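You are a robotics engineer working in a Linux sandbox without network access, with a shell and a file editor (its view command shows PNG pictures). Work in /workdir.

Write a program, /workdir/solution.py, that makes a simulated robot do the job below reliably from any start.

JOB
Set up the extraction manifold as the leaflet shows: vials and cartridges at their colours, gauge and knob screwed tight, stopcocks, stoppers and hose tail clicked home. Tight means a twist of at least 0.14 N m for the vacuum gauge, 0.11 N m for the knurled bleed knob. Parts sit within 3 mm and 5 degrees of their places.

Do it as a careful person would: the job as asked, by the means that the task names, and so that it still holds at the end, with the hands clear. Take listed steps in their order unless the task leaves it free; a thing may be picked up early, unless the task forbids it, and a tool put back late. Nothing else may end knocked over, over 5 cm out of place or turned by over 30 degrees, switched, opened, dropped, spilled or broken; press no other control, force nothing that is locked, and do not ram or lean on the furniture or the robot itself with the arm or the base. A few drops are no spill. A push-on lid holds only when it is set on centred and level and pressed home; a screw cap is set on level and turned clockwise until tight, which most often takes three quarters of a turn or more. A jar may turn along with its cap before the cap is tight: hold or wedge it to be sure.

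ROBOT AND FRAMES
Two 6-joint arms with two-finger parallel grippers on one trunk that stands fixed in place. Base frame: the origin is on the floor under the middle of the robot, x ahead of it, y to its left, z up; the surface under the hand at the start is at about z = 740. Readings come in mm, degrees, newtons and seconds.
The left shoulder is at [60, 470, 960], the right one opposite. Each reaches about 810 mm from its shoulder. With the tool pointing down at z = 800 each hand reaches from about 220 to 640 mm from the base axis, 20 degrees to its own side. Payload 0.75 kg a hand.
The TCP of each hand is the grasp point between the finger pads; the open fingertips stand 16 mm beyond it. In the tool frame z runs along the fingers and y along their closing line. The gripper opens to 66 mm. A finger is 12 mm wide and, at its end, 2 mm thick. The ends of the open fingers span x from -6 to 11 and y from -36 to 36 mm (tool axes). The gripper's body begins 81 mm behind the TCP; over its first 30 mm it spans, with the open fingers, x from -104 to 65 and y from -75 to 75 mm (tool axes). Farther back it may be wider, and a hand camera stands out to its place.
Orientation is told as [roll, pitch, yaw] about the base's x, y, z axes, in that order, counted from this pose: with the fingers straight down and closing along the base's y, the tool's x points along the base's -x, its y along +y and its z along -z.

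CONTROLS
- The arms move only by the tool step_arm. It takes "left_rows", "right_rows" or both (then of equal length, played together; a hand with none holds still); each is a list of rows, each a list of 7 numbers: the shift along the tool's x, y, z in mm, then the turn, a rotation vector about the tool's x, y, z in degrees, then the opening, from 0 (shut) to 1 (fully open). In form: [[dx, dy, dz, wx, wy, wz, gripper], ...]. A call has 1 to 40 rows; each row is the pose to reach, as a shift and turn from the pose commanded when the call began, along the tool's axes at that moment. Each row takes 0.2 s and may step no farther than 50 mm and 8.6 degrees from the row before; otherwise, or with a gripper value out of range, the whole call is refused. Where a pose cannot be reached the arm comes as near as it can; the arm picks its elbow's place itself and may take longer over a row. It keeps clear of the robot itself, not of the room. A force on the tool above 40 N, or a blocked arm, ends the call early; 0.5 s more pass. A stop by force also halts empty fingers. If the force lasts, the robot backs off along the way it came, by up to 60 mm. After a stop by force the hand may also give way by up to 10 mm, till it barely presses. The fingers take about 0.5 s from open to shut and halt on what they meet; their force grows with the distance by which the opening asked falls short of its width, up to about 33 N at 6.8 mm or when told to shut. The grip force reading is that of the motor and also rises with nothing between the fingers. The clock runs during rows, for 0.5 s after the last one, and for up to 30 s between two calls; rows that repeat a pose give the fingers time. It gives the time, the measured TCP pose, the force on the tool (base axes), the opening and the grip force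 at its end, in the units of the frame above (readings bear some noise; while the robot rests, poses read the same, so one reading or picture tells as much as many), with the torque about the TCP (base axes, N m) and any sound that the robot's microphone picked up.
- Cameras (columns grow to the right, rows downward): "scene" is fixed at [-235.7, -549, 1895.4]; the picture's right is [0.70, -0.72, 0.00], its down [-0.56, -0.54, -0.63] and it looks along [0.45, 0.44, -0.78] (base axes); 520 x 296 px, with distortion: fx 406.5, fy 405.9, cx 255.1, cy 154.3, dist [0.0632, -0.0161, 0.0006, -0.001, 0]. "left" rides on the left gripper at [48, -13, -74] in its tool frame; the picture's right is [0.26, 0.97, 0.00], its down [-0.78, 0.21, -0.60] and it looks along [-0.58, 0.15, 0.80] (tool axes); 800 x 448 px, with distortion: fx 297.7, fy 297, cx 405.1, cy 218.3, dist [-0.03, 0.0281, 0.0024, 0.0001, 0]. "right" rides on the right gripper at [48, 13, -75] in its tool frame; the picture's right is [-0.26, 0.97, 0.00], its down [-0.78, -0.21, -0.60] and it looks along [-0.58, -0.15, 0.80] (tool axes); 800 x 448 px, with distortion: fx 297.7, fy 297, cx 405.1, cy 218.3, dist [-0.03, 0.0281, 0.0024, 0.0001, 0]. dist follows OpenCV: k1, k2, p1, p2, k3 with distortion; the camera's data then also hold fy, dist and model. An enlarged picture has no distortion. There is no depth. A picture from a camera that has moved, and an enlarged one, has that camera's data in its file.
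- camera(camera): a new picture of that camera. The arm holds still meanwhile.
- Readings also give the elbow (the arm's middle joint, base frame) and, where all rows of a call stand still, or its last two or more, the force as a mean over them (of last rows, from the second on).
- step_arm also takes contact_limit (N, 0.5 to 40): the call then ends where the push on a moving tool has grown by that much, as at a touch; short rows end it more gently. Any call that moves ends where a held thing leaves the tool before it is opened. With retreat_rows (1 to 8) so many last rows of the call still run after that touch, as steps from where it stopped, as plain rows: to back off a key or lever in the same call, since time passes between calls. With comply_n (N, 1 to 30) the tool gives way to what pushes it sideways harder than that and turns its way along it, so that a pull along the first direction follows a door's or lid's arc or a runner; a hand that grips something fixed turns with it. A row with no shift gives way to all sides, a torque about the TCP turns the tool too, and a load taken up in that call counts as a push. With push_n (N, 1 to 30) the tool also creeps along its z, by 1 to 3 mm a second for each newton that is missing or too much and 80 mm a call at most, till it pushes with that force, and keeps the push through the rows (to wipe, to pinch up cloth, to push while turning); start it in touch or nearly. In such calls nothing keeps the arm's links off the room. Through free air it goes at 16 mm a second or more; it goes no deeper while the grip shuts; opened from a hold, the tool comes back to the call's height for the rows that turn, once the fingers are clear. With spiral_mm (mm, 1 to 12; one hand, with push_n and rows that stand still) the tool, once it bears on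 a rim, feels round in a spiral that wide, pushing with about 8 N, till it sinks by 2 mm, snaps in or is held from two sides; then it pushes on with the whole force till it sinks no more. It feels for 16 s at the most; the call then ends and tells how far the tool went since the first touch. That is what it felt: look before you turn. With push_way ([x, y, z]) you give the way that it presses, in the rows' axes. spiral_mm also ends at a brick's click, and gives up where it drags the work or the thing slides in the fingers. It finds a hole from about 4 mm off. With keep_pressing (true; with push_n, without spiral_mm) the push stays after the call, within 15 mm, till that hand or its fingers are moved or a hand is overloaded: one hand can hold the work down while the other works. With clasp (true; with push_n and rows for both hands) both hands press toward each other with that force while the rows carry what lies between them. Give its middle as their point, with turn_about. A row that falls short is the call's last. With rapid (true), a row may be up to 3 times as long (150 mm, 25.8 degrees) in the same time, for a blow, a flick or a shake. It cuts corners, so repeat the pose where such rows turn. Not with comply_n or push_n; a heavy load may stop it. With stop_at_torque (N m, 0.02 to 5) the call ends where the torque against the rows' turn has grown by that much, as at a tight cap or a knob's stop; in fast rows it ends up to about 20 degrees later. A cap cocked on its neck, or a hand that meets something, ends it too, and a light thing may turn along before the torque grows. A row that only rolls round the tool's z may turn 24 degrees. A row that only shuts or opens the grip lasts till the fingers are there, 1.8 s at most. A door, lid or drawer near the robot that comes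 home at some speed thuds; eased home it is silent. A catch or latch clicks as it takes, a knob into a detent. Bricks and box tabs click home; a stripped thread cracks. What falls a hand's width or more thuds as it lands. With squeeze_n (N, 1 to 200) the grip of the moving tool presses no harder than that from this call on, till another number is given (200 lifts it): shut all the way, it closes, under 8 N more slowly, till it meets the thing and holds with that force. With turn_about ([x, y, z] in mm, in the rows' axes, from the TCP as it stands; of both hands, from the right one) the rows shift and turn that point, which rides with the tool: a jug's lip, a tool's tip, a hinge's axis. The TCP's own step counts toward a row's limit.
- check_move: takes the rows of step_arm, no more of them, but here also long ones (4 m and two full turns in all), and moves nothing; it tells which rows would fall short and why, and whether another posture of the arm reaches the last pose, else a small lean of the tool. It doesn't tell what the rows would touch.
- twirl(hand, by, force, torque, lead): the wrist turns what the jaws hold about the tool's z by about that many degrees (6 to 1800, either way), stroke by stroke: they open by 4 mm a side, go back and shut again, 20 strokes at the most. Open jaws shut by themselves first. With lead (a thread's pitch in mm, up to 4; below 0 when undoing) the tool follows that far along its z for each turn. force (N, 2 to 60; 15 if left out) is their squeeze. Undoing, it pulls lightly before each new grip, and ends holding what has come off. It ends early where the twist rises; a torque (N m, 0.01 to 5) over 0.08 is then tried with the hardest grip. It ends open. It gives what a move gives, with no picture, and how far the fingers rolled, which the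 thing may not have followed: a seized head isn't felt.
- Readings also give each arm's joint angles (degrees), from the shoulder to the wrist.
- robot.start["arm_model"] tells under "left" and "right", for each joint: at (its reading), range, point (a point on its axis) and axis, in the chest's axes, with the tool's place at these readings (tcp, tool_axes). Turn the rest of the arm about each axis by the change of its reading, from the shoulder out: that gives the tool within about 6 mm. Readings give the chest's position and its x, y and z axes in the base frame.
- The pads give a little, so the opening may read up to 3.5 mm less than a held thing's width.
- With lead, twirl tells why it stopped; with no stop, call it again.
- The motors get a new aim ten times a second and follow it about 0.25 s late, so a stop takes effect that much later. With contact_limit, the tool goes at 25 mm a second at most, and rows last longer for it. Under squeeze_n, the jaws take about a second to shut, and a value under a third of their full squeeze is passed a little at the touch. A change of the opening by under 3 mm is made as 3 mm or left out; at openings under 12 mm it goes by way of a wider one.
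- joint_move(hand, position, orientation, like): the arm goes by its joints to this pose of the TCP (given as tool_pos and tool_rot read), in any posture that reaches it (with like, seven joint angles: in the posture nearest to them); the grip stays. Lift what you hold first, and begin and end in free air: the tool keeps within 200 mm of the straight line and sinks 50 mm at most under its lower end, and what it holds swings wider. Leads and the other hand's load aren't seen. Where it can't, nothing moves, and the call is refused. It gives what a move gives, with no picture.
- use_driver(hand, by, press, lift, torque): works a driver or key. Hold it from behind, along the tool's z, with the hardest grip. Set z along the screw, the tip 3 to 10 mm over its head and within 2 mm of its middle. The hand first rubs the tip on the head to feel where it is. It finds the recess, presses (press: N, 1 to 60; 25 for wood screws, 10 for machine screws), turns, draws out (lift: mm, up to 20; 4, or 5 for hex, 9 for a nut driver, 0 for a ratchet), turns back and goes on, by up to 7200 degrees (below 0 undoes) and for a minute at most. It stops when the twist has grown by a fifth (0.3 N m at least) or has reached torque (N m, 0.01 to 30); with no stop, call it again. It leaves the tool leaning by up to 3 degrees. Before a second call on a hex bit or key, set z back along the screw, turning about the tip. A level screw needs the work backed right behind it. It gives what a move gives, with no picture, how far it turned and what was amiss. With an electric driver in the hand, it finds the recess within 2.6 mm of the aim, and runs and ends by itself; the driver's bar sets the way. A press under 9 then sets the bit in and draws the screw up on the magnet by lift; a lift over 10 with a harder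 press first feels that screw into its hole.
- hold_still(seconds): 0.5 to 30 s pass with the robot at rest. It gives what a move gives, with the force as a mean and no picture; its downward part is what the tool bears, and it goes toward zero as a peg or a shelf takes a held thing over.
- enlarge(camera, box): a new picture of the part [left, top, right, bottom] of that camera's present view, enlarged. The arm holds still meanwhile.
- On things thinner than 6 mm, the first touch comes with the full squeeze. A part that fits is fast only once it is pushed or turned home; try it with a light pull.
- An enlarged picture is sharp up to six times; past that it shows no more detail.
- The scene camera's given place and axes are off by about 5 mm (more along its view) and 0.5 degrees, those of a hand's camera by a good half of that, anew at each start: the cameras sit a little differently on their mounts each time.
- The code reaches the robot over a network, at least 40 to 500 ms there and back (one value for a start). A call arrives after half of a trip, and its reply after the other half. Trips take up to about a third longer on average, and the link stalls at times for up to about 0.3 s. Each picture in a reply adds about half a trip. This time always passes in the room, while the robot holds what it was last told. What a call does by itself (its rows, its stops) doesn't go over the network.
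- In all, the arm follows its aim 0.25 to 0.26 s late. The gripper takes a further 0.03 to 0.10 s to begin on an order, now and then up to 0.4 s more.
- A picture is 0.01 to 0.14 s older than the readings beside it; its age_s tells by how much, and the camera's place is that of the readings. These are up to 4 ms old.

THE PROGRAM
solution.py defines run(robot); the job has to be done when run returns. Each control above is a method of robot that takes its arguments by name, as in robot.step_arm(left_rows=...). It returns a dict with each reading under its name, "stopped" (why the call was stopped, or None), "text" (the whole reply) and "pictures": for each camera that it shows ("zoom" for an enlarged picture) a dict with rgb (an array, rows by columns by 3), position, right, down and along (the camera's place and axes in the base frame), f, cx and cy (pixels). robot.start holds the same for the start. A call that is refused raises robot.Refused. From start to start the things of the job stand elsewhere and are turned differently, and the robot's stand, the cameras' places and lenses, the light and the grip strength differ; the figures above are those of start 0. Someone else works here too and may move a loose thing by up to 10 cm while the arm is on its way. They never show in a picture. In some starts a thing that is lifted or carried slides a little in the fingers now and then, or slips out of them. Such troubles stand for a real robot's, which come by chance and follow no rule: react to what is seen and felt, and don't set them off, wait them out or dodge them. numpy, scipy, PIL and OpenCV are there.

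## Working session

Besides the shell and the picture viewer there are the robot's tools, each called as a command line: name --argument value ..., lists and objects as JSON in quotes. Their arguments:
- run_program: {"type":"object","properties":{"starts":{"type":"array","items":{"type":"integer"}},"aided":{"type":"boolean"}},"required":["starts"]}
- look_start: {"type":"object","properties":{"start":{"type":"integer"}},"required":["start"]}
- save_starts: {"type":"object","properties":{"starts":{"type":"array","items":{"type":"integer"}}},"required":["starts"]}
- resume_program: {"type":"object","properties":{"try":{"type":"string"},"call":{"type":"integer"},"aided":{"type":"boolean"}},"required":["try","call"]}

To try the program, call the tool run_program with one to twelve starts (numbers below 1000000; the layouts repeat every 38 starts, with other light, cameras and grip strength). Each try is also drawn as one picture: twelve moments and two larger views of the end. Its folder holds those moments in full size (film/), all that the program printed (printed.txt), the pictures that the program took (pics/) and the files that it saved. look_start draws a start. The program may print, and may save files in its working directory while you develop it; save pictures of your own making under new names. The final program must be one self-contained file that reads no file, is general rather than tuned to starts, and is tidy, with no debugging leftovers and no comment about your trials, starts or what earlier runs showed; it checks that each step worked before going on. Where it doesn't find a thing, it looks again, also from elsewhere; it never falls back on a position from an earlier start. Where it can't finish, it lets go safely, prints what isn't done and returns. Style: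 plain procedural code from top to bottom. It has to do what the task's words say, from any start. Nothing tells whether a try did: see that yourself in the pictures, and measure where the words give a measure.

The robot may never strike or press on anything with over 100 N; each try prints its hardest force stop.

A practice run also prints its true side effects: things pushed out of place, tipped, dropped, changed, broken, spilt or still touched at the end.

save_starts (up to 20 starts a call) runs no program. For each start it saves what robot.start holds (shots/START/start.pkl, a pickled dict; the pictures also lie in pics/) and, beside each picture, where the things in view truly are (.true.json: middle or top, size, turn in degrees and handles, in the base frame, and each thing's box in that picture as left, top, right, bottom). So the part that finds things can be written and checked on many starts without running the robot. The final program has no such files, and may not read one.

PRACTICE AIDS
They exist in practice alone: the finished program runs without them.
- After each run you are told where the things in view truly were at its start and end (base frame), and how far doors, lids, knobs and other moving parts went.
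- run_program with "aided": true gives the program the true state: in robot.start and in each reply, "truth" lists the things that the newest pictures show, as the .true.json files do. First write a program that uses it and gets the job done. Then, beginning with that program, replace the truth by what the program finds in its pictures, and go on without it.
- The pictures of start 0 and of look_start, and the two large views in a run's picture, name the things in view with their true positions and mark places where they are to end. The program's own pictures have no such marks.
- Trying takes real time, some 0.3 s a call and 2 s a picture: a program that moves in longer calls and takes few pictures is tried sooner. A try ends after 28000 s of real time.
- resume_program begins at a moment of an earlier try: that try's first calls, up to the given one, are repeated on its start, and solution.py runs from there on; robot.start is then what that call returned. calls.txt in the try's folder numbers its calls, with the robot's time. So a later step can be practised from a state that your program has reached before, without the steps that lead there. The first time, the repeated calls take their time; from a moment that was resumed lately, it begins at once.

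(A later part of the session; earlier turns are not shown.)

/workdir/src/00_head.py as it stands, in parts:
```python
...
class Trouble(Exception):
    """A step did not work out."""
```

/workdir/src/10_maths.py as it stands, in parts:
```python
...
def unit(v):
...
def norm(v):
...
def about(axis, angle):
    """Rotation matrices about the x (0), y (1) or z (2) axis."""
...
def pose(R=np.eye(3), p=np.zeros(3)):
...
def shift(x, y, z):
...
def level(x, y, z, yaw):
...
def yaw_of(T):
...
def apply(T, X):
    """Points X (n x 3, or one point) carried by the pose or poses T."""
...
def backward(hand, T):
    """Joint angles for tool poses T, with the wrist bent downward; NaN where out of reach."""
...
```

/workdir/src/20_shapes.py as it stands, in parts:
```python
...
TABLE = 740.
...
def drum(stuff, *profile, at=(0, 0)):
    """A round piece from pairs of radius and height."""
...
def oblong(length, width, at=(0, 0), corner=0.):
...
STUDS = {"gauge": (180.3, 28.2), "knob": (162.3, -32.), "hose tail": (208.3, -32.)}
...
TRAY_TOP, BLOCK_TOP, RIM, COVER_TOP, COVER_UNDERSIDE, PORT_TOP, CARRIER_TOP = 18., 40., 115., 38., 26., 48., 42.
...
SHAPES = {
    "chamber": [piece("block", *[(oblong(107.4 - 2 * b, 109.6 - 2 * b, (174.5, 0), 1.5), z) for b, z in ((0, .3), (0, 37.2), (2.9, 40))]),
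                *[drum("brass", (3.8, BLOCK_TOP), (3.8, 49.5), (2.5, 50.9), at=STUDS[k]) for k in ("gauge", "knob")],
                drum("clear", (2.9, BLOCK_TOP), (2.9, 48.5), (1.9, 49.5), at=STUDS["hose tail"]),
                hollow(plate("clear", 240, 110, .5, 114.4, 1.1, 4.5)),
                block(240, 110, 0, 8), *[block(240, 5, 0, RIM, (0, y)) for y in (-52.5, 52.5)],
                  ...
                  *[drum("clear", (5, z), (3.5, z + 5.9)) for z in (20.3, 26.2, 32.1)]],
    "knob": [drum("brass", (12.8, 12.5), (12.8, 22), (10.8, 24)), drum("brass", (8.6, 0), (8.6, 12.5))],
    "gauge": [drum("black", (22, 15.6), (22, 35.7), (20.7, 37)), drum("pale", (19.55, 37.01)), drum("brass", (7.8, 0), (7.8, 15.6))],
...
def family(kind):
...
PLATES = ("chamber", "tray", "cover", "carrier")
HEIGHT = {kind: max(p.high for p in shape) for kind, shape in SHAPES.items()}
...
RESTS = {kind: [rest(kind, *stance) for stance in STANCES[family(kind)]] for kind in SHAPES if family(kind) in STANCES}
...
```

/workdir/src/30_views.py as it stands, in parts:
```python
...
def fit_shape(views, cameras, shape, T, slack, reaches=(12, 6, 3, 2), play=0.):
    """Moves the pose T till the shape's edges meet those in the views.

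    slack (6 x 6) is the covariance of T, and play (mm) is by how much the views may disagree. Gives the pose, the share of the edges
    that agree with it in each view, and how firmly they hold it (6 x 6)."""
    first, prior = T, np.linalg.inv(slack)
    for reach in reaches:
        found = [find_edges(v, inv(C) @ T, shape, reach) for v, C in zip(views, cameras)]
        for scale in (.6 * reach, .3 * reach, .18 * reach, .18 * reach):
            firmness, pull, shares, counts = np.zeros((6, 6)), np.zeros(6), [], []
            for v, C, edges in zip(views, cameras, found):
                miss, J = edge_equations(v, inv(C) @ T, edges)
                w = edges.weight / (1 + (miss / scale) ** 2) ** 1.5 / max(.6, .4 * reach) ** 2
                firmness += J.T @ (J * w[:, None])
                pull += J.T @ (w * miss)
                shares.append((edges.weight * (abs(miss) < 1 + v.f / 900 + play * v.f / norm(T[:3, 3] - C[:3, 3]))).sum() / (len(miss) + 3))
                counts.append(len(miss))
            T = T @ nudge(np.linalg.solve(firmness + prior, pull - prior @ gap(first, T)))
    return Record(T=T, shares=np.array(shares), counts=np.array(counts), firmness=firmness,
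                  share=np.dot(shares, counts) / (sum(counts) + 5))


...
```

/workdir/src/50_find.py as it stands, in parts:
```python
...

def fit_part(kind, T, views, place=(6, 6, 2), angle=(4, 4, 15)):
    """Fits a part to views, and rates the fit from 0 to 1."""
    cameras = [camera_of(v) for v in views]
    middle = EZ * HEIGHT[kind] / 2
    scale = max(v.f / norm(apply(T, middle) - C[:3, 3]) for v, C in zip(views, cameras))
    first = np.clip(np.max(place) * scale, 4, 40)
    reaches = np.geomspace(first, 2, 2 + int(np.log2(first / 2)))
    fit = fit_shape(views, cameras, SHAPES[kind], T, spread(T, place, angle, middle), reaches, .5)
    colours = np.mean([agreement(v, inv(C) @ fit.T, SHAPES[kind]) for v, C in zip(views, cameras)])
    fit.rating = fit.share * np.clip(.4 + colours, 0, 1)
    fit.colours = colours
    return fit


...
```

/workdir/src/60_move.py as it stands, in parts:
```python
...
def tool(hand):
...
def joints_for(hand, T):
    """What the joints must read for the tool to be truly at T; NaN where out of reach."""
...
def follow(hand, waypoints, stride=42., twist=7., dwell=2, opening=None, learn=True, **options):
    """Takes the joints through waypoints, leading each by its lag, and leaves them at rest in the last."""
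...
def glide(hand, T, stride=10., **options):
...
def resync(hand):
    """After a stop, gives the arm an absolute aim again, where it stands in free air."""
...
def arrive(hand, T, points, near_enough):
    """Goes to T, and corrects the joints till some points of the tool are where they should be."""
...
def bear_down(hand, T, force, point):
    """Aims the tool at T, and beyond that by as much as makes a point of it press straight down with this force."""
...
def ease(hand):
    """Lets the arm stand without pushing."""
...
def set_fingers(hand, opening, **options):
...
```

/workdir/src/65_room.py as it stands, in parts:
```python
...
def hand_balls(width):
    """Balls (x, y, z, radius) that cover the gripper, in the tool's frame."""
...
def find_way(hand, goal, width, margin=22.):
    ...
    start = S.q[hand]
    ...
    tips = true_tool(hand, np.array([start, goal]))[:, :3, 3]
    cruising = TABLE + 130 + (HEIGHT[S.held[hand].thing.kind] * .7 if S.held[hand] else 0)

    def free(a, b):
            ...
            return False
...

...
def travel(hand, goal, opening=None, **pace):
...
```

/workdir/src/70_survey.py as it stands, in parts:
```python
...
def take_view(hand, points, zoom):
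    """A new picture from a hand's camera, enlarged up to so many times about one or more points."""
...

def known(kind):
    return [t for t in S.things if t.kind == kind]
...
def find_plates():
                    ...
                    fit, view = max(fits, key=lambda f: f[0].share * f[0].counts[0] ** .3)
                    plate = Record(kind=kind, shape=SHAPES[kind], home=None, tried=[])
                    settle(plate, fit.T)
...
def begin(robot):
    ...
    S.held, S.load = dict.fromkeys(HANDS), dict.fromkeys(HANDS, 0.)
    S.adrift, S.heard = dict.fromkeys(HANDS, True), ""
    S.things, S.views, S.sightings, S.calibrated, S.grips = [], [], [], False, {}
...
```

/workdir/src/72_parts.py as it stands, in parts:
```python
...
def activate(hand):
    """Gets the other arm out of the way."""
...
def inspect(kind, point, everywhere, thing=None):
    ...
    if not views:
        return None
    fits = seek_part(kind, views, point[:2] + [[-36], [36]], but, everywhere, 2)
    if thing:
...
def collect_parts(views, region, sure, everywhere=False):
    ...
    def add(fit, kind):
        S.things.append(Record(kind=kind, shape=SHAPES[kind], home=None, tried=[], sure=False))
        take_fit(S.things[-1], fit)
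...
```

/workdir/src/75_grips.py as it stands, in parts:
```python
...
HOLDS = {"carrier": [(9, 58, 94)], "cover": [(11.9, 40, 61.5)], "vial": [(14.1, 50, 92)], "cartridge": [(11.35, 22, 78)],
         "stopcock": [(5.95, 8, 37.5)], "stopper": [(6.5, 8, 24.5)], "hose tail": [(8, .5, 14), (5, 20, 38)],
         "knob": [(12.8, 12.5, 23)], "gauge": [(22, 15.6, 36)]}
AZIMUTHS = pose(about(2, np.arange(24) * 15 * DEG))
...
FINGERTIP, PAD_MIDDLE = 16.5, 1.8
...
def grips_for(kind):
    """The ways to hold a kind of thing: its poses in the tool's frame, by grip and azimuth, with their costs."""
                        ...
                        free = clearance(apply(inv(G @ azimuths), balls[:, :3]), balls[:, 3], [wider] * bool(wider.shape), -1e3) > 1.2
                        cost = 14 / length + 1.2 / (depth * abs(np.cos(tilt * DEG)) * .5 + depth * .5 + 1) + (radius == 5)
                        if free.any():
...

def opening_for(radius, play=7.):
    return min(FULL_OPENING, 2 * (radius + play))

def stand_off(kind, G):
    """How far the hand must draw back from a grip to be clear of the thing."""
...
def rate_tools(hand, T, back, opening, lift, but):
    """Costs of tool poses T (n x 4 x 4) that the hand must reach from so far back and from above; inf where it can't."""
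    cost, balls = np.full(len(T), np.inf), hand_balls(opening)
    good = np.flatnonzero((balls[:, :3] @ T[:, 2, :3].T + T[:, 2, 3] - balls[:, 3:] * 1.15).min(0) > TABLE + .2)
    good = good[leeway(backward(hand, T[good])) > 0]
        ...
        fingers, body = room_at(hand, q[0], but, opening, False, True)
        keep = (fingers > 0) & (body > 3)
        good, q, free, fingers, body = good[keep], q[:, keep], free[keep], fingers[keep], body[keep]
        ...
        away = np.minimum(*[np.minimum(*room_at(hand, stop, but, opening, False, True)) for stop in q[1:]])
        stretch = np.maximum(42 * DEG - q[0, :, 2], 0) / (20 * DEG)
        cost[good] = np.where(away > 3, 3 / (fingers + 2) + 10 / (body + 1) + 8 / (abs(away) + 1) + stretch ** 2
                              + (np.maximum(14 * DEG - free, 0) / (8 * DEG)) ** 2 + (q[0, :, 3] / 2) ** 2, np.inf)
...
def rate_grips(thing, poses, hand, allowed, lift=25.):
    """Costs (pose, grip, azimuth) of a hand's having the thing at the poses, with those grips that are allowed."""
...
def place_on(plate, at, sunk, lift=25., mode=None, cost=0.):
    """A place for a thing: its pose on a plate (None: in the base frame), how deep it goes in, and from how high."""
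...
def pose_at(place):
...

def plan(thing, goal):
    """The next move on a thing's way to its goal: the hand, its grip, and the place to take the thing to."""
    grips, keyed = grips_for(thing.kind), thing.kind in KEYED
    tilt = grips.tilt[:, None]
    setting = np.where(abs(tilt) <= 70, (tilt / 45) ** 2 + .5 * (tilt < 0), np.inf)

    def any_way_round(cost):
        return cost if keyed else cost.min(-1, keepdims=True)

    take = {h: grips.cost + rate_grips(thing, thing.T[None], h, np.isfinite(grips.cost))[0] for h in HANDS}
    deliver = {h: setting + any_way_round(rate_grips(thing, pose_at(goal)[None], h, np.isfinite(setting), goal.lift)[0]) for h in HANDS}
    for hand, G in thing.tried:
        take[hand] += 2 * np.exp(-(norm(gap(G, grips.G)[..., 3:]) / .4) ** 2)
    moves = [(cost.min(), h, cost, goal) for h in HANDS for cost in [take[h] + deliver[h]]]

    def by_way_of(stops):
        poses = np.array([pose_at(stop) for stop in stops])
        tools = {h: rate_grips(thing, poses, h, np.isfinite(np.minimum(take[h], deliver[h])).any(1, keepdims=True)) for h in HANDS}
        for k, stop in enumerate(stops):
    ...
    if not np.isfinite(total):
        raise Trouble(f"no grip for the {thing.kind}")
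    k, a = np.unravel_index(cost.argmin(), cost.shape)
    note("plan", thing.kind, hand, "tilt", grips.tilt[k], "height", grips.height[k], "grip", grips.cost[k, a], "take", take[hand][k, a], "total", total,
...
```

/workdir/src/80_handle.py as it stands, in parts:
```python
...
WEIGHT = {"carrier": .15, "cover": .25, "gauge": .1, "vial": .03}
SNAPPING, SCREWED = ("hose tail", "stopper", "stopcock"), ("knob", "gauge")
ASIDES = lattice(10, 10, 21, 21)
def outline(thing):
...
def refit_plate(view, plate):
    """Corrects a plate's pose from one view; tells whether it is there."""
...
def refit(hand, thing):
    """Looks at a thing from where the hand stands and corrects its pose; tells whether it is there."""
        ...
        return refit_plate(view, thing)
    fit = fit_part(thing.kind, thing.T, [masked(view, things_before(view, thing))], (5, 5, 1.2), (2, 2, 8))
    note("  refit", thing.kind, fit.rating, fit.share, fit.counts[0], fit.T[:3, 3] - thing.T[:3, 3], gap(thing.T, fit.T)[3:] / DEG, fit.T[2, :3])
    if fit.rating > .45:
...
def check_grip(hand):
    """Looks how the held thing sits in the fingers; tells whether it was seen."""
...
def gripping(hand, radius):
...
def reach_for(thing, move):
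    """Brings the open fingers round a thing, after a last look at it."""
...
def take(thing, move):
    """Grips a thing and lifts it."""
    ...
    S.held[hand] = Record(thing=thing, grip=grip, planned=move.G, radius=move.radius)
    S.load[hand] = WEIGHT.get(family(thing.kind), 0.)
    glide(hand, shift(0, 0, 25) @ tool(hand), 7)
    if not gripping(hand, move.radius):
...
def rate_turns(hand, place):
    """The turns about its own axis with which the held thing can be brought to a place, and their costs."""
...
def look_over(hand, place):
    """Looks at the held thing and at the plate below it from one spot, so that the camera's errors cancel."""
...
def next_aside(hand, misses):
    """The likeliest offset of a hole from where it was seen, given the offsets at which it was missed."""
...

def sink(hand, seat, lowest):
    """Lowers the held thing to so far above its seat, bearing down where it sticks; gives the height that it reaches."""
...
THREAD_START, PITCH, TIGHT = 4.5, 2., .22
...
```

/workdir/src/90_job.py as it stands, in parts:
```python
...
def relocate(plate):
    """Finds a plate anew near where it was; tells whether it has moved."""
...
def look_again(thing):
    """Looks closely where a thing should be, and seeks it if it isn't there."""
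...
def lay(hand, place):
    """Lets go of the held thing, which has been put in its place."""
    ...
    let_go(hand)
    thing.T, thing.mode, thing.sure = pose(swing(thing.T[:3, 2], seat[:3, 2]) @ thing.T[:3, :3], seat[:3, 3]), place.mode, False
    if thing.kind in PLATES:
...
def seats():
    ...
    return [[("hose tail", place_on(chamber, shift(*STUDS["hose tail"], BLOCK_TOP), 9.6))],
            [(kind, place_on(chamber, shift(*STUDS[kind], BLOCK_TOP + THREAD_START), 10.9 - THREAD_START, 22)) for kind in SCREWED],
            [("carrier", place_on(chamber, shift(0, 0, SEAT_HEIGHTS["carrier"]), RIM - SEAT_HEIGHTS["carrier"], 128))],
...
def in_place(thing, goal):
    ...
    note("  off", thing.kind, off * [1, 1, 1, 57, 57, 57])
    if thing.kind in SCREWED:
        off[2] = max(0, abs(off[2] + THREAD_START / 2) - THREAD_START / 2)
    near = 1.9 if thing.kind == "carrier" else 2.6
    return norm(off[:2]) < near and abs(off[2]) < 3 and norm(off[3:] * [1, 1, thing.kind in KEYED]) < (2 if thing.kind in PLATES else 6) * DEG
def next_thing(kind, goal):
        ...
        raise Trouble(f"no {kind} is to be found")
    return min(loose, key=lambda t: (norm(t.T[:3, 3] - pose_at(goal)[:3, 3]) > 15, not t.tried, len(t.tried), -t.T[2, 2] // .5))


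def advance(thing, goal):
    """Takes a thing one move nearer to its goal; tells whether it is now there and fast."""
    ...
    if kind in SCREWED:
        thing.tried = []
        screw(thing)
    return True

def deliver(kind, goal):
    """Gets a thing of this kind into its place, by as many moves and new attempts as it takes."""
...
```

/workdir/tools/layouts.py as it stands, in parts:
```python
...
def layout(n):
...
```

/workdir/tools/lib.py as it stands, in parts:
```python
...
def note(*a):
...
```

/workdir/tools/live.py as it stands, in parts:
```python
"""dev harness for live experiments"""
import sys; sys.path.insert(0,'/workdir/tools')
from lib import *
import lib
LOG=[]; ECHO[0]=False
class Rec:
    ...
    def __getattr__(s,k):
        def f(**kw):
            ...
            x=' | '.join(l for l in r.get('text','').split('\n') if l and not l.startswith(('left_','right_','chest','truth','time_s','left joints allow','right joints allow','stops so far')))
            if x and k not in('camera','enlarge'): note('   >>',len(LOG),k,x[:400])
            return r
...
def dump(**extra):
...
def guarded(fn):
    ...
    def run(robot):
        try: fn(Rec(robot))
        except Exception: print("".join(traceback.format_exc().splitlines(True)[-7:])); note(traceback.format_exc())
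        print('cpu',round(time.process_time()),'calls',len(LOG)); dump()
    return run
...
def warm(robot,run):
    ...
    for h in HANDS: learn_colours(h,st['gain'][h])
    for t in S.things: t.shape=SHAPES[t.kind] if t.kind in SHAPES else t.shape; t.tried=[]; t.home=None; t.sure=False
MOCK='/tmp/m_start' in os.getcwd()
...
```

View /workdir/v/m.png

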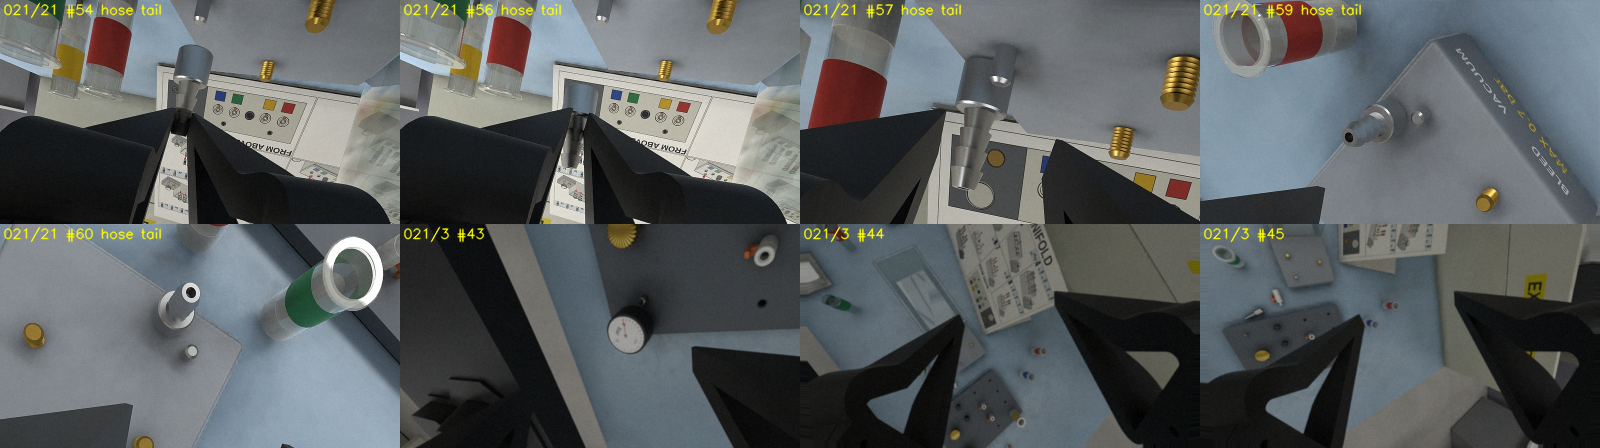

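```bash
cd /workdir && grep -A22 Traceback runs/021_start3/notes.txt | grep File | cut -c1-100; cat > tools/ed.py <<'E'
def sub(p,*pairs):
    p='/workdir/'+p; s=open(p).read()
    for a,b in pairs:
        assert s.count(a)>=1,(p,a)
        s=s.replace(a,b)
    open(p,'w').write(s)
def swap(p,start,end,new):
    p='/workdir/'+p; s=open(p).read(); i=s.index(start); j=s.index(end,i+1) if end else len(s)
    open(p,'w').write(s[:i]+new+s[j:])
E
python - <<'E'
import sys; sys.path.insert(0,'/workdir/tools')
from ed import *
sub('src/20_shapes.py',('drum("brass", (12.8, 12.5), (12.8, 22), (10.8, 24))','drum("brass", (13.05, 12.5), (13.05, 22), (11, 24))'))
sub('src/30_views.py',('''    first, prior = T, np.linalg.inv(slack)
''','''    first, prior, girth = T, np.linalg.inv(slack), shape[0].half[:2].max()
'''),('''                firmness += J.T @ (J * w[:, None])
                pull += J.T @ (w * miss)
''','''                own, sight, blur = J.T @ (J * w[:, None]), apply(inv(T), C[:3, 3]), np.zeros((6, 6))
                blur[:3, :3] = np.eye(3) * (.6 * play) ** 2 + np.outer(sight, sight) * (.07 / girth) ** 2  # sizes are not exact
                trust = np.linalg.inv(np.eye(6) + own @ blur)
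                firmness += trust @ own
                pull += trust @ J.T @ (w * miss)
'''))
sub('src/50_find.py',('place=(6, 6, 2), angle','place=(6, 6, 1), angle'))
sub('src/65_room.py',('''    cruising = TABLE + 130 + (HEIGHT[S.held[hand].thing.kind] * .7 if S.held[hand] else 0)
''','''    cruising = TABLE + (0 if S.held[hand] else 130)  # an empty hand passes over all that may have been moved
'''))
sub('src/75_grips.py',('"knob": [(12.8, 12.5, 23)], "gauge": [(22, 15.6, 36)]}','"knob": [(12.9, 12.5, 23), (8.6, 0, 12.5)], "gauge": [(22, 15.6, 36), (7.8, 0, 15.6)]}'),
('+ (radius == 5)','+ (radius < HOLDS[name][0][0])'),
('''def opening_for(radius, play=7.):
    return min(FULL_OPENING, 2 * (radius + play))''','''def opening_for(radius):
    return min(FULL_OPENING, 2 * (radius + (4 if S.cramped else 7)))'''),
('''    cost, balls = np.full(len(T), np.inf), hand_balls(opening)
''','''    cost, balls, slack = np.full(len(T), np.inf), hand_balls(opening), 1. * S.cramped
'''),('> TABLE + .2)','> TABLE + .2 - slack)'),('keep = (fingers > 0) & (body > 3)','keep = (fingers > -slack) & (body > 3 - slack)'),
('''        stretch = np.maximum(42 * DEG - q[0, :, 2], 0) / (20 * DEG)
        cost[good] = np.where(away > 3, 3 /''','''        stretch = np.maximum(45 * DEG - q[:, :, 2].min(0), 0) / (13 * DEG)
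        cost[good] = np.where(away > 3 - 2 * slack, 3 /'''),
('''def plan(thing, goal):
    """The next move on a thing's way to its goal: the hand, its grip, and the place to take the thing to."""
''','''def plan(thing, goal):
    """The next move on a thing's way to its goal; if there is none, with the fingers opened less and less room to spare."""
    for S.cramped in (False, True):
        move = best_move(thing, goal)
        if move:
            return move
    raise Trouble(f"no grip for the {thing.kind}")


def best_move(thing, goal):
    """The hand, its grip, and the place to take a thing to next."""
'''),('''        raise Trouble(f"no grip for the {thing.kind}")
    k, a =''','''        return None
    k, a ='''),
('''    moves = [(cost.min(), h, cost, goal) for h in HANDS for cost in [take[h] + deliver[h]]]
''','''    moves = [(cost.min(), h, cost, goal) for h in HANDS for cost in [take[h] + deliver[h]]]
    if not all(np.isfinite(list(costs.values())).any() for costs in (take, deliver)):
        note("no grip", thing.kind, np.min(list(take.values())), np.min(list(deliver.values())))
        return None
'''))
sub('src/70_survey.py',('S.adrift, S.heard = dict.fromkeys(HANDS, True), ""','S.adrift, S.heard, S.cramped = dict.fromkeys(HANDS, True), "", False'))
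sub('src/80_handle.py',('(5, 5, 1.2), (2, 2, 8))','(5, 5, .7), (2, 2, 8))'),
('gap(thing.T, fit.T)[3:] / DEG, fit.T[2, :3])','gap(thing.T, fit.T)[3:] / DEG, fit.T[2])'))
swap('src/80_handle.py','def sink(',None,'''def lean(hand, T, force, point):
    reply = bear_down(hand, T, force, point)
    if S.held[hand] and not gripping(hand, S.held[hand].radius):
        raise Trouble(f"the {S.held[hand].thing.kind} slipped out")
    return reply


def sink(hand, seat, lowest):
    """Lowers the held thing to so far above its seat, bearing down where it sticks; gives the height that it reaches."""
    held, force = S.held[hand], 0
    height = held.thing.T[2, 3] - seat[2, 3]
    while height > lowest + .8 and force < 12:
        before, reach = height, .5 if force else min(7, height - lowest + .5)
        reply = lean(hand, shift(0, 0, height - reach) @ seat @ inv(held.grip), force, held.grip[:3, 3])
        height = held.thing.T[2, 3] - seat[2, 3]
        note("  sink", force, held.thing.T[:3, 3] - seat[:3, 3], reply[hand + "_contact_force"], S.width[hand])
        if reply["stopped"]:
            break
        force = 0 if before - height > (2 if force else reach * .6) else force + 5
    return height


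def press(hand, point, forces):
    """Presses down harder and harder, till a snap is heard or the hand gives way; tells whether it snapped."""
    T = tool(hand)
    for force in forces:
        if "snap" in S.heard:
            break
        reply = lean(hand, T, force, point)
        note("  press", force, apply(tool(hand), point) - apply(T, point), reply[hand + "_contact_force"], S.width[hand])
        if reply["stopped"] or norm(apply(tool(hand), point) - apply(T, point)) > 4:
            break
    return "snap" in S.heard


def put(hand, place):
    """Brings the held thing over a place and lowers it in, feeling for the hole where it misses."""
    held, kind = S.held[hand], S.held[hand].thing.kind
    turns, cost = rate_turns(hand, place)
    note("  turn", cost.min())
    if not np.isfinite(cost).any():
        raise Trouble(f"the {kind} sits badly in the fingers")
    feet = np.c_[oblong(210, 80), np.zeros(4)] if kind in PLATES else np.zeros((1, 3))
    shallow = 0 < place.sunk < 5  # too shallow to tell by sight: the rim is felt first
    misses, mouth, aside, scale = [], place.sunk, np.zeros(2), 1.5 if kind in PLATES else 1

    def seat(height=0.):
        return shift(*aside, height) @ pose_at(place) @ turns[cost.argmin()]

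    travel(hand, joints_for(hand, seat(place.lift) @ inv(held.grip)))
    for attempt in range(12):
        if attempt % 4 == 0 or kind in PLATES:
            if place.lift > place.sunk + 26 or attempt:
                glide(hand, seat(place.sunk + 12) @ inv(held.grip), 16)
            resync(hand)
            look_over(hand, place)
        feeling = shallow and attempt % 4 == 0
        aside = unit(tool(hand)[:2, 1]) * 4.5 if feeling else next_aside(hand, misses) * scale
        glide(hand, seat(place.sunk + 8) @ inv(held.grip))
        arrive(hand, seat(place.sunk + 3.5) @ inv(held.grip), apply(held.grip, feet), .7 * scale if place.plate and not feeling else 2)
        landing, S.heard = (held.thing.T - pose_at(place))[:2, 3], ""
        height = sink(hand, seat(), max(place.sunk - 5, -3 * shallow))
        if feeling:
            mouth = np.clip(height, place.sunk - 2, place.sunk + 3)
        elif height < mouth - 2.3 or place.sunk == 0:
            if place.sunk > 30:
                aside = np.zeros(2)
                glide(hand, seat(7) @ inv(held.grip), 9, learn=False)
            if kind == "carrier" and place.plate:
                check_grip(hand)
                refit_plate(take_view(hand, outline(place.plate), 1), place.plate)
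                arrive(hand, seat(3.5) @ inv(held.grip), apply(held.grip, feet), 1.)
            if place.sunk > 5:
                height = sink(hand, seat(), 2 if kind in SNAPPING else 0)
            if height < 4.5:
                return
        note("  missed", height, landing)
        misses.append(landing / scale)
        ease(hand)
        glide(hand, shift(0, 0, seat(place.sunk + 6)[2, 3] - held.thing.T[2, 3]) @ tool(hand), 6, learn=False)
    raise Trouble(f"the {kind} does not go into its place")


def tamp(thing):
    """Presses on a part's top with the shut fingertips; tells whether it snapped."""
    tilts = np.repeat(np.arange(-3, 7) * 10, 24)
    tips = np.c_[PAD_MIDDLE + 4.5 * np.sign(tilts), 0 * tilts, FINGERTIP + 0 * tilts]
    G = pose(about(1, np.pi + tilts * DEG), tips) @ shift(0, 0, -HEIGHT[thing.kind] - 4) @ np.tile(AZIMUTHS, (10, 1, 1))
    costs = {h: rate_tools(h, thing.T @ inv(G), 32, opening_for(4), 25, [thing]) + (tilts / 20) ** 2 for h in HANDS}
    hand = min(HANDS, key=lambda h: costs[h].min())
    k = costs[hand].argmin()
    note("tamp", hand, tilts[k], costs[hand][k])
    if not np.isfinite(costs[hand][k]):
        return False
    reach_for(thing, Record(hand=hand, G=G[k], radius=4))
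    set_fingers(hand, 0, squeeze_n=200)
    bear_down(hand, shift(0, 0, -6) @ tool(hand), 0, tips[k])
    snapped = press(hand, tips[k], (6, 15, 21, 26, 31))
    ease(hand)
    glide(hand, shift(0, 0, 8) @ tool(hand) @ shift(0, 0, -28), learn=False)
    set_fingers(hand, opening_for(4))
    return snapped


# ------------------------------------------------------------------ screwing

THREADS = {"knob": Record(pitch=1.25, turns=6, twist=.19), "gauge": Record(pitch=1.5, turns=3, twist=.23)}


def plan_stroke(thing):
    """The hand and grip that give a part the longest clockwise turn in comfort, and that turn in steps of 15 degrees."""
    grips = grips_for(thing.kind)
    allowed = np.isfinite(grips.cost) & (abs(grips.tilt) <= 60)[:, None] & (grips.cost < grips.cost.min() + 1)
    strokes = []
    for hand in HANDS:
        cost = grips.cost + rate_grips(thing, thing.T[None], hand, allowed)[0] + ((grips.tilt / 30) ** 2 + (grips.tilt != 0))[:, None]
        for tried, G in thing.tried:
            cost += 2 * (tried == hand) * np.exp(-(norm(gap(G, grips.G)[..., 3:]) / .4) ** 2)
        q = np.nan_to_num(backward(hand, thing.T @ inv(grips.G)))
        onward = np.where(abs(np.roll(q, -1, 1) - q).max(-1) < 40 * DEG, np.maximum(cost, np.roll(cost, -1, 1)), np.inf)
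        for steps in range(1, 13):
            total = np.max([np.roll(onward, -n, 1) for n in range(steps)], 0) + 24 / steps
            k, a = np.unravel_index(total.argmin(), total.shape)
            G = shift(-PAD_MIDDLE * (grips.tilt[k] == 0), 0, 0) @ grips.G[k, a]
            strokes.append(Record(cost=total[k, a], hand=hand, G=G, radius=grips.radius[k], angle=steps * 15 * DEG, tilt=grips.tilt[k]))
    stroke = min(strokes, key=lambda s: s.cost)
    note("stroke", thing.kind, stroke.hand, stroke.cost, stroke.angle / DEG, stroke.tilt)
    if not np.isfinite(stroke.cost):
        raise Trouble(f"no way to turn the {thing.kind}")
    return stroke


def screw(thing):
    """Turns a part down its stud, stroke by stroke, till it has twice refused the twist that makes it tight."""
    thread, chamber = THREADS[thing.kind], known("chamber")[0]
    length = 2 * np.pi * thread.turns

    def follow_thread():
        left = max(0., length - thing.turned) / (2 * np.pi) * thread.pitch
        thing.T = level(*thing.T[:2, 3], chamber.T[2, 3] + BLOCK_TOP + left, 0)

    def arc(first, last):
        return joints_for(hand, thing.T @ level(0, 0, 0, -np.linspace(first, last, 3 + int(abs(last - first) / DEG / 6))) @ inv(stroke.G))

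    follow_thread()
    stroke = plan_stroke(thing)
    hand, refusals = stroke.hand, 0
    thing.tried.append((hand, stroke.G))
    reach_for(thing, stroke)
    follow_thread()
    while thing.turned < 1.7 * length:
        set_fingers(hand, 0, squeeze_n=200)
        if not gripping(hand, stroke.radius):
            raise Trouble(f"the fingers missed the {thing.kind}")
        pace = 2.5 if refusals else 4 if thing.turned + stroke.angle > length - 20 * DEG else 7.5
        reply = follow(hand, arc(0, stroke.angle), 42, pace, 1, learn=False, stop_at_torque=thread.twist)
        angle = (-yaw_of(tool(hand) @ stroke.G) + .5) % (2 * np.pi) - .5
        note("  stroke", angle / DEG, thing.turned / DEG, reply["stopped"] and "STOP", reply[hand + "_torque"], reply[hand + "_contact_force"], (tool(hand) @ stroke.G)[:3, 3] - thing.T[:3, 3])
        refused = "torque" in (reply["stopped"] or "")
        refusals = refusals + 1 if refused and angle < 15 * DEG else int(refused)
        thing.turned += angle
        set_fingers(hand, opening_for(stroke.radius))
        resync(hand)
        if refusals >= (2 if thing.turned > length - 30 * DEG else 5):
            break
        follow_thread()
        if not refit(hand, thing):
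            raise Trouble(f"the {thing.kind} is no longer on its stud")
        follow_thread()
        follow(hand, arc(angle, 0), 42, 8)
    glide(hand, tool(hand) @ shift(0, 0, -stand_off(thing.kind, stroke.G)))
    follow_thread()
    if refusals < 2:
        thing.turned = length
        raise Trouble(f"the {thing.kind} does not get tight")
''')
sub('src/80_handle.py',('SNAPPING, SCREWED = ("hose tail", "stopper", "stopcock"), ("knob", "gauge")','SNAPPING = ("hose tail", "stopper", "stopcock")'),
('''    S.load[hand] = WEIGHT.get(family(thing.kind), 0.)
''','''    S.load[hand], thing.turned = WEIGHT.get(family(thing.kind), 0.), 0.
'''))
sub('src/90_job.py',('''            [(kind, place_on(chamber, shift(*STUDS[kind], BLOCK_TOP + THREAD_START), 10.9 - THREAD_START, 22)) for kind in SCREWED],''',
'''            [(kind, place_on(chamber, shift(*STUDS[kind], BLOCK_TOP + thread.turns * thread.pitch), 10.9 - thread.turns * thread.pitch, 22))
             for kind, thread in THREADS.items()],'''),
('''    if thing.kind in SCREWED:
        off[2] = max(0, abs(off[2] + THREAD_START / 2) - THREAD_START / 2)
''','''    if thing.kind in THREADS:
        off[2] -= np.clip(off[2], goal.sunk - 10.9, 0)
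'''))
swap('src/90_job.py','def advance(','def deliver(','''def carry(thing, goal):
    """Takes a thing one move nearer to its goal; tells whether it is now there."""
    kind, move = thing.kind, plan(thing, goal)
    hand, final = move.hand, move.place is goal
    if kind in PLATES:
        if thing.stay.height == TABLE:
            thing.origin = thing.T
        activate(hand)
        travel(hand, joints_for(hand, shift(0, 0, goal.lift) @ pose_at(goal) @ inv(move.G)))
        if not refit(hand, goal.plate):
            relocate(goal.plate)
    take(thing, move)
    put(hand, move.place)
    if final and kind in SNAPPING:
        thing.fast = press(hand, S.held[hand].grip[:3, 3], (14, 19, 23, 27))
    lay(hand, move.place)
    if not refit(hand, thing) and not thing.fast:
        raise Trouble(f"the {kind} has not stayed where it was put")
    if final and kind == "carrier":
        seen = thing.T
        refit_plate(take_view(hand, outline(goal.plate), 1), goal.plate)
        thing.T = seen
    if final and not in_place(thing, goal) and not thing.fast:
        raise Trouble(f"the {kind} does not sit in its place")
    return final


def advance(thing, goal):
    """Does the next thing that a part or plate needs; tells whether it is now in its place and fast."""
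    kind = thing.kind
    if kind in RESTS and not thing.sure and (kind == "stopcock" or thing.T[2, 2] < .9):
        look_again(thing)
        return False
    if not in_place(thing, goal) and not carry(thing, goal):
        return False
    if kind in SNAPPING and not thing.fast and not tamp(thing):
        raise Trouble(f"the {kind} has not clicked home")
    if kind in THREADS:
        screw(thing)
    return True


''')
sub('src/90_job.py',('''    if thing.kind in THREADS:
        off[2] -= np.clip(off[2], goal.sunk - 10.9, 0)
''','''    if thing.kind in THREADS:
        off[2] -= np.clip(off[2], goal.sunk - 10.9, 0)
    if thing.kind in SNAPPING:
        off[2] -= np.clip(off[2], 0, 1.5)
'''),('''    thing.T, thing.mode, thing.sure = pose(''','''    thing.tried = []
    thing.T, thing.mode, thing.sure = pose('''),
('not t.tried, len(t.tried), -t.T[2, 2] // .5))','len(t.tried), -t.T[2, 2] // .5))'))
sub('src/72_parts.py',('S.things.append(Record(kind=kind, shape=SHAPES[kind], home=None, tried=[], sure=False))','S.things.append(new_thing(kind))'))
sub('src/70_survey.py',('plate = Record(kind=kind, shape=SHAPES[kind], home=None, tried=[])','plate = new_thing(kind)'),
('def known(kind):','''def new_thing(kind):
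    return Record(kind=kind, shape=SHAPES[kind], home=None, tried=[], sure=False, fast=False, turned=0.)


def known(kind):'''))
sub('tools/live.py',('t.home=None; t.sure=False','t.home=None; t.sure=t.fast=False; t.turned=0.'),
("            if x and k not in","            if CLOCK[0]>LIMIT[0]: raise RuntimeError('dev time limit')\n            if x and k not in"),
("LOG=[];","LIMIT=[3500]; LOG=[];"),("'calls',len(LOG)); dump()","'calls',len(LOG),'MB',resource.getrusage(0).ru_maxrss//1000); dump()"),("import lib\n","import lib, resource\n"),
('splitlines(True)[-7:]','splitlines(True)[-1:]'))
E
cat tools/t_plan.py | sed -n 1,3p >/dev/null; python - <<'E'
import sys; sys.path.insert(0,'/workdir/tools')
from layouts import *
import collections
print(collections.Counter(o['name'] for n in range(38) for o in layout(n)))
print([o for o in layout(0) if 'holder' in o['name'] or 'leaf' in o['name']])
E
```

```text
  File "/workdir/tools/live.py", line 37, in run
  File "solution.py", line 12, in run
  File "/workdir/src/90_job.py", line 169, in deliver
  File "/workdir/src/90_job.py", line 132, in advance
  File "/workdir/src/80_handle.py", line 103, in take
  File "/workdir/src/80_handle.py", line 88, in reach_for
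  File "/workdir/src/65_room.py", line 171, in travel
  File "/workdir/src/65_room.py", line 164, in find_way
Counter({'stopcock': 152, 'port stopper': 39, 'glass manifold chamber': 38, 'vial carrier': 38, 'manifold cover': 38, 'red collection vial': 38, 'red extraction cartridge': 38, 'yellow collection vial': 38, 'yellow extraction cartridge': 38, 'green collection vial': 38, 'blue collection vial': 38, 'green extraction cartridge': 37, 'blue extraction cartridge': 37, 'vacuum gauge': 1})
[]
```

```bash
cd /workdir; ls; wc -l src/*.py tools/*.py; cat solution.py
```

```text
cal1.pkl
pics
runs
shots
solution.py
src
start0
tools
v
    15 src/00_head.py
   177 src/10_maths.py
   158 src/20_shapes.py
   224 src/30_views.py
   103 src/40_calib.py
   200 src/50_find.py
   187 src/60_move.py
   173 src/65_room.py
   246 src/70_survey.py
   157 src/72_parts.py
   181 src/75_grips.py
   335 src/80_handle.py
   194 src/90_job.py
    89 tools/ana.py
    21 tools/cal1.py
    57 tools/cal2.py
    29 tools/collect.py
    50 tools/dev.py
     9 tools/ed.py
    22 tools/exp19.py
    21 tools/layouts.py
    94 tools/lib.py
    52 tools/live.py
    15 tools/mkwarm.py
    52 tools/mock.py
    14 tools/mont.py
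    24 tools/recal.py
    13 tools/show.py
    13 tools/t_leaf.py
    44 tools/t_model.py
    41 tools/t_parts.py
    37 tools/t_plan.py
    41 tools/t_plates.py
    27 tools/t_seek.py
     9 tools/t_stiff.py
    13 tools/t_stiff2.py
    12 tools/t_survey.py
    11 tools/t_vial.py
  3160 total
import sys; sys.path.insert(0,'/workdir/tools')
from live import *
def probe(hand,thing):
    v=take_view(hand,outline(thing),2)
    note('   truth',[{k:x for k,x in o.items() if k not in('box','size')} for o in v.truth or [] if thing.kind in o['name']])
lib.probe=probe
@guarded
def run(robot):
    if MOCK: warm(robot,'W')
    else: begin(robot); survey(); save_warm()
    for step in seats()[:2]:
        for kind,g in far_first(step): deliver(kind,g)
```

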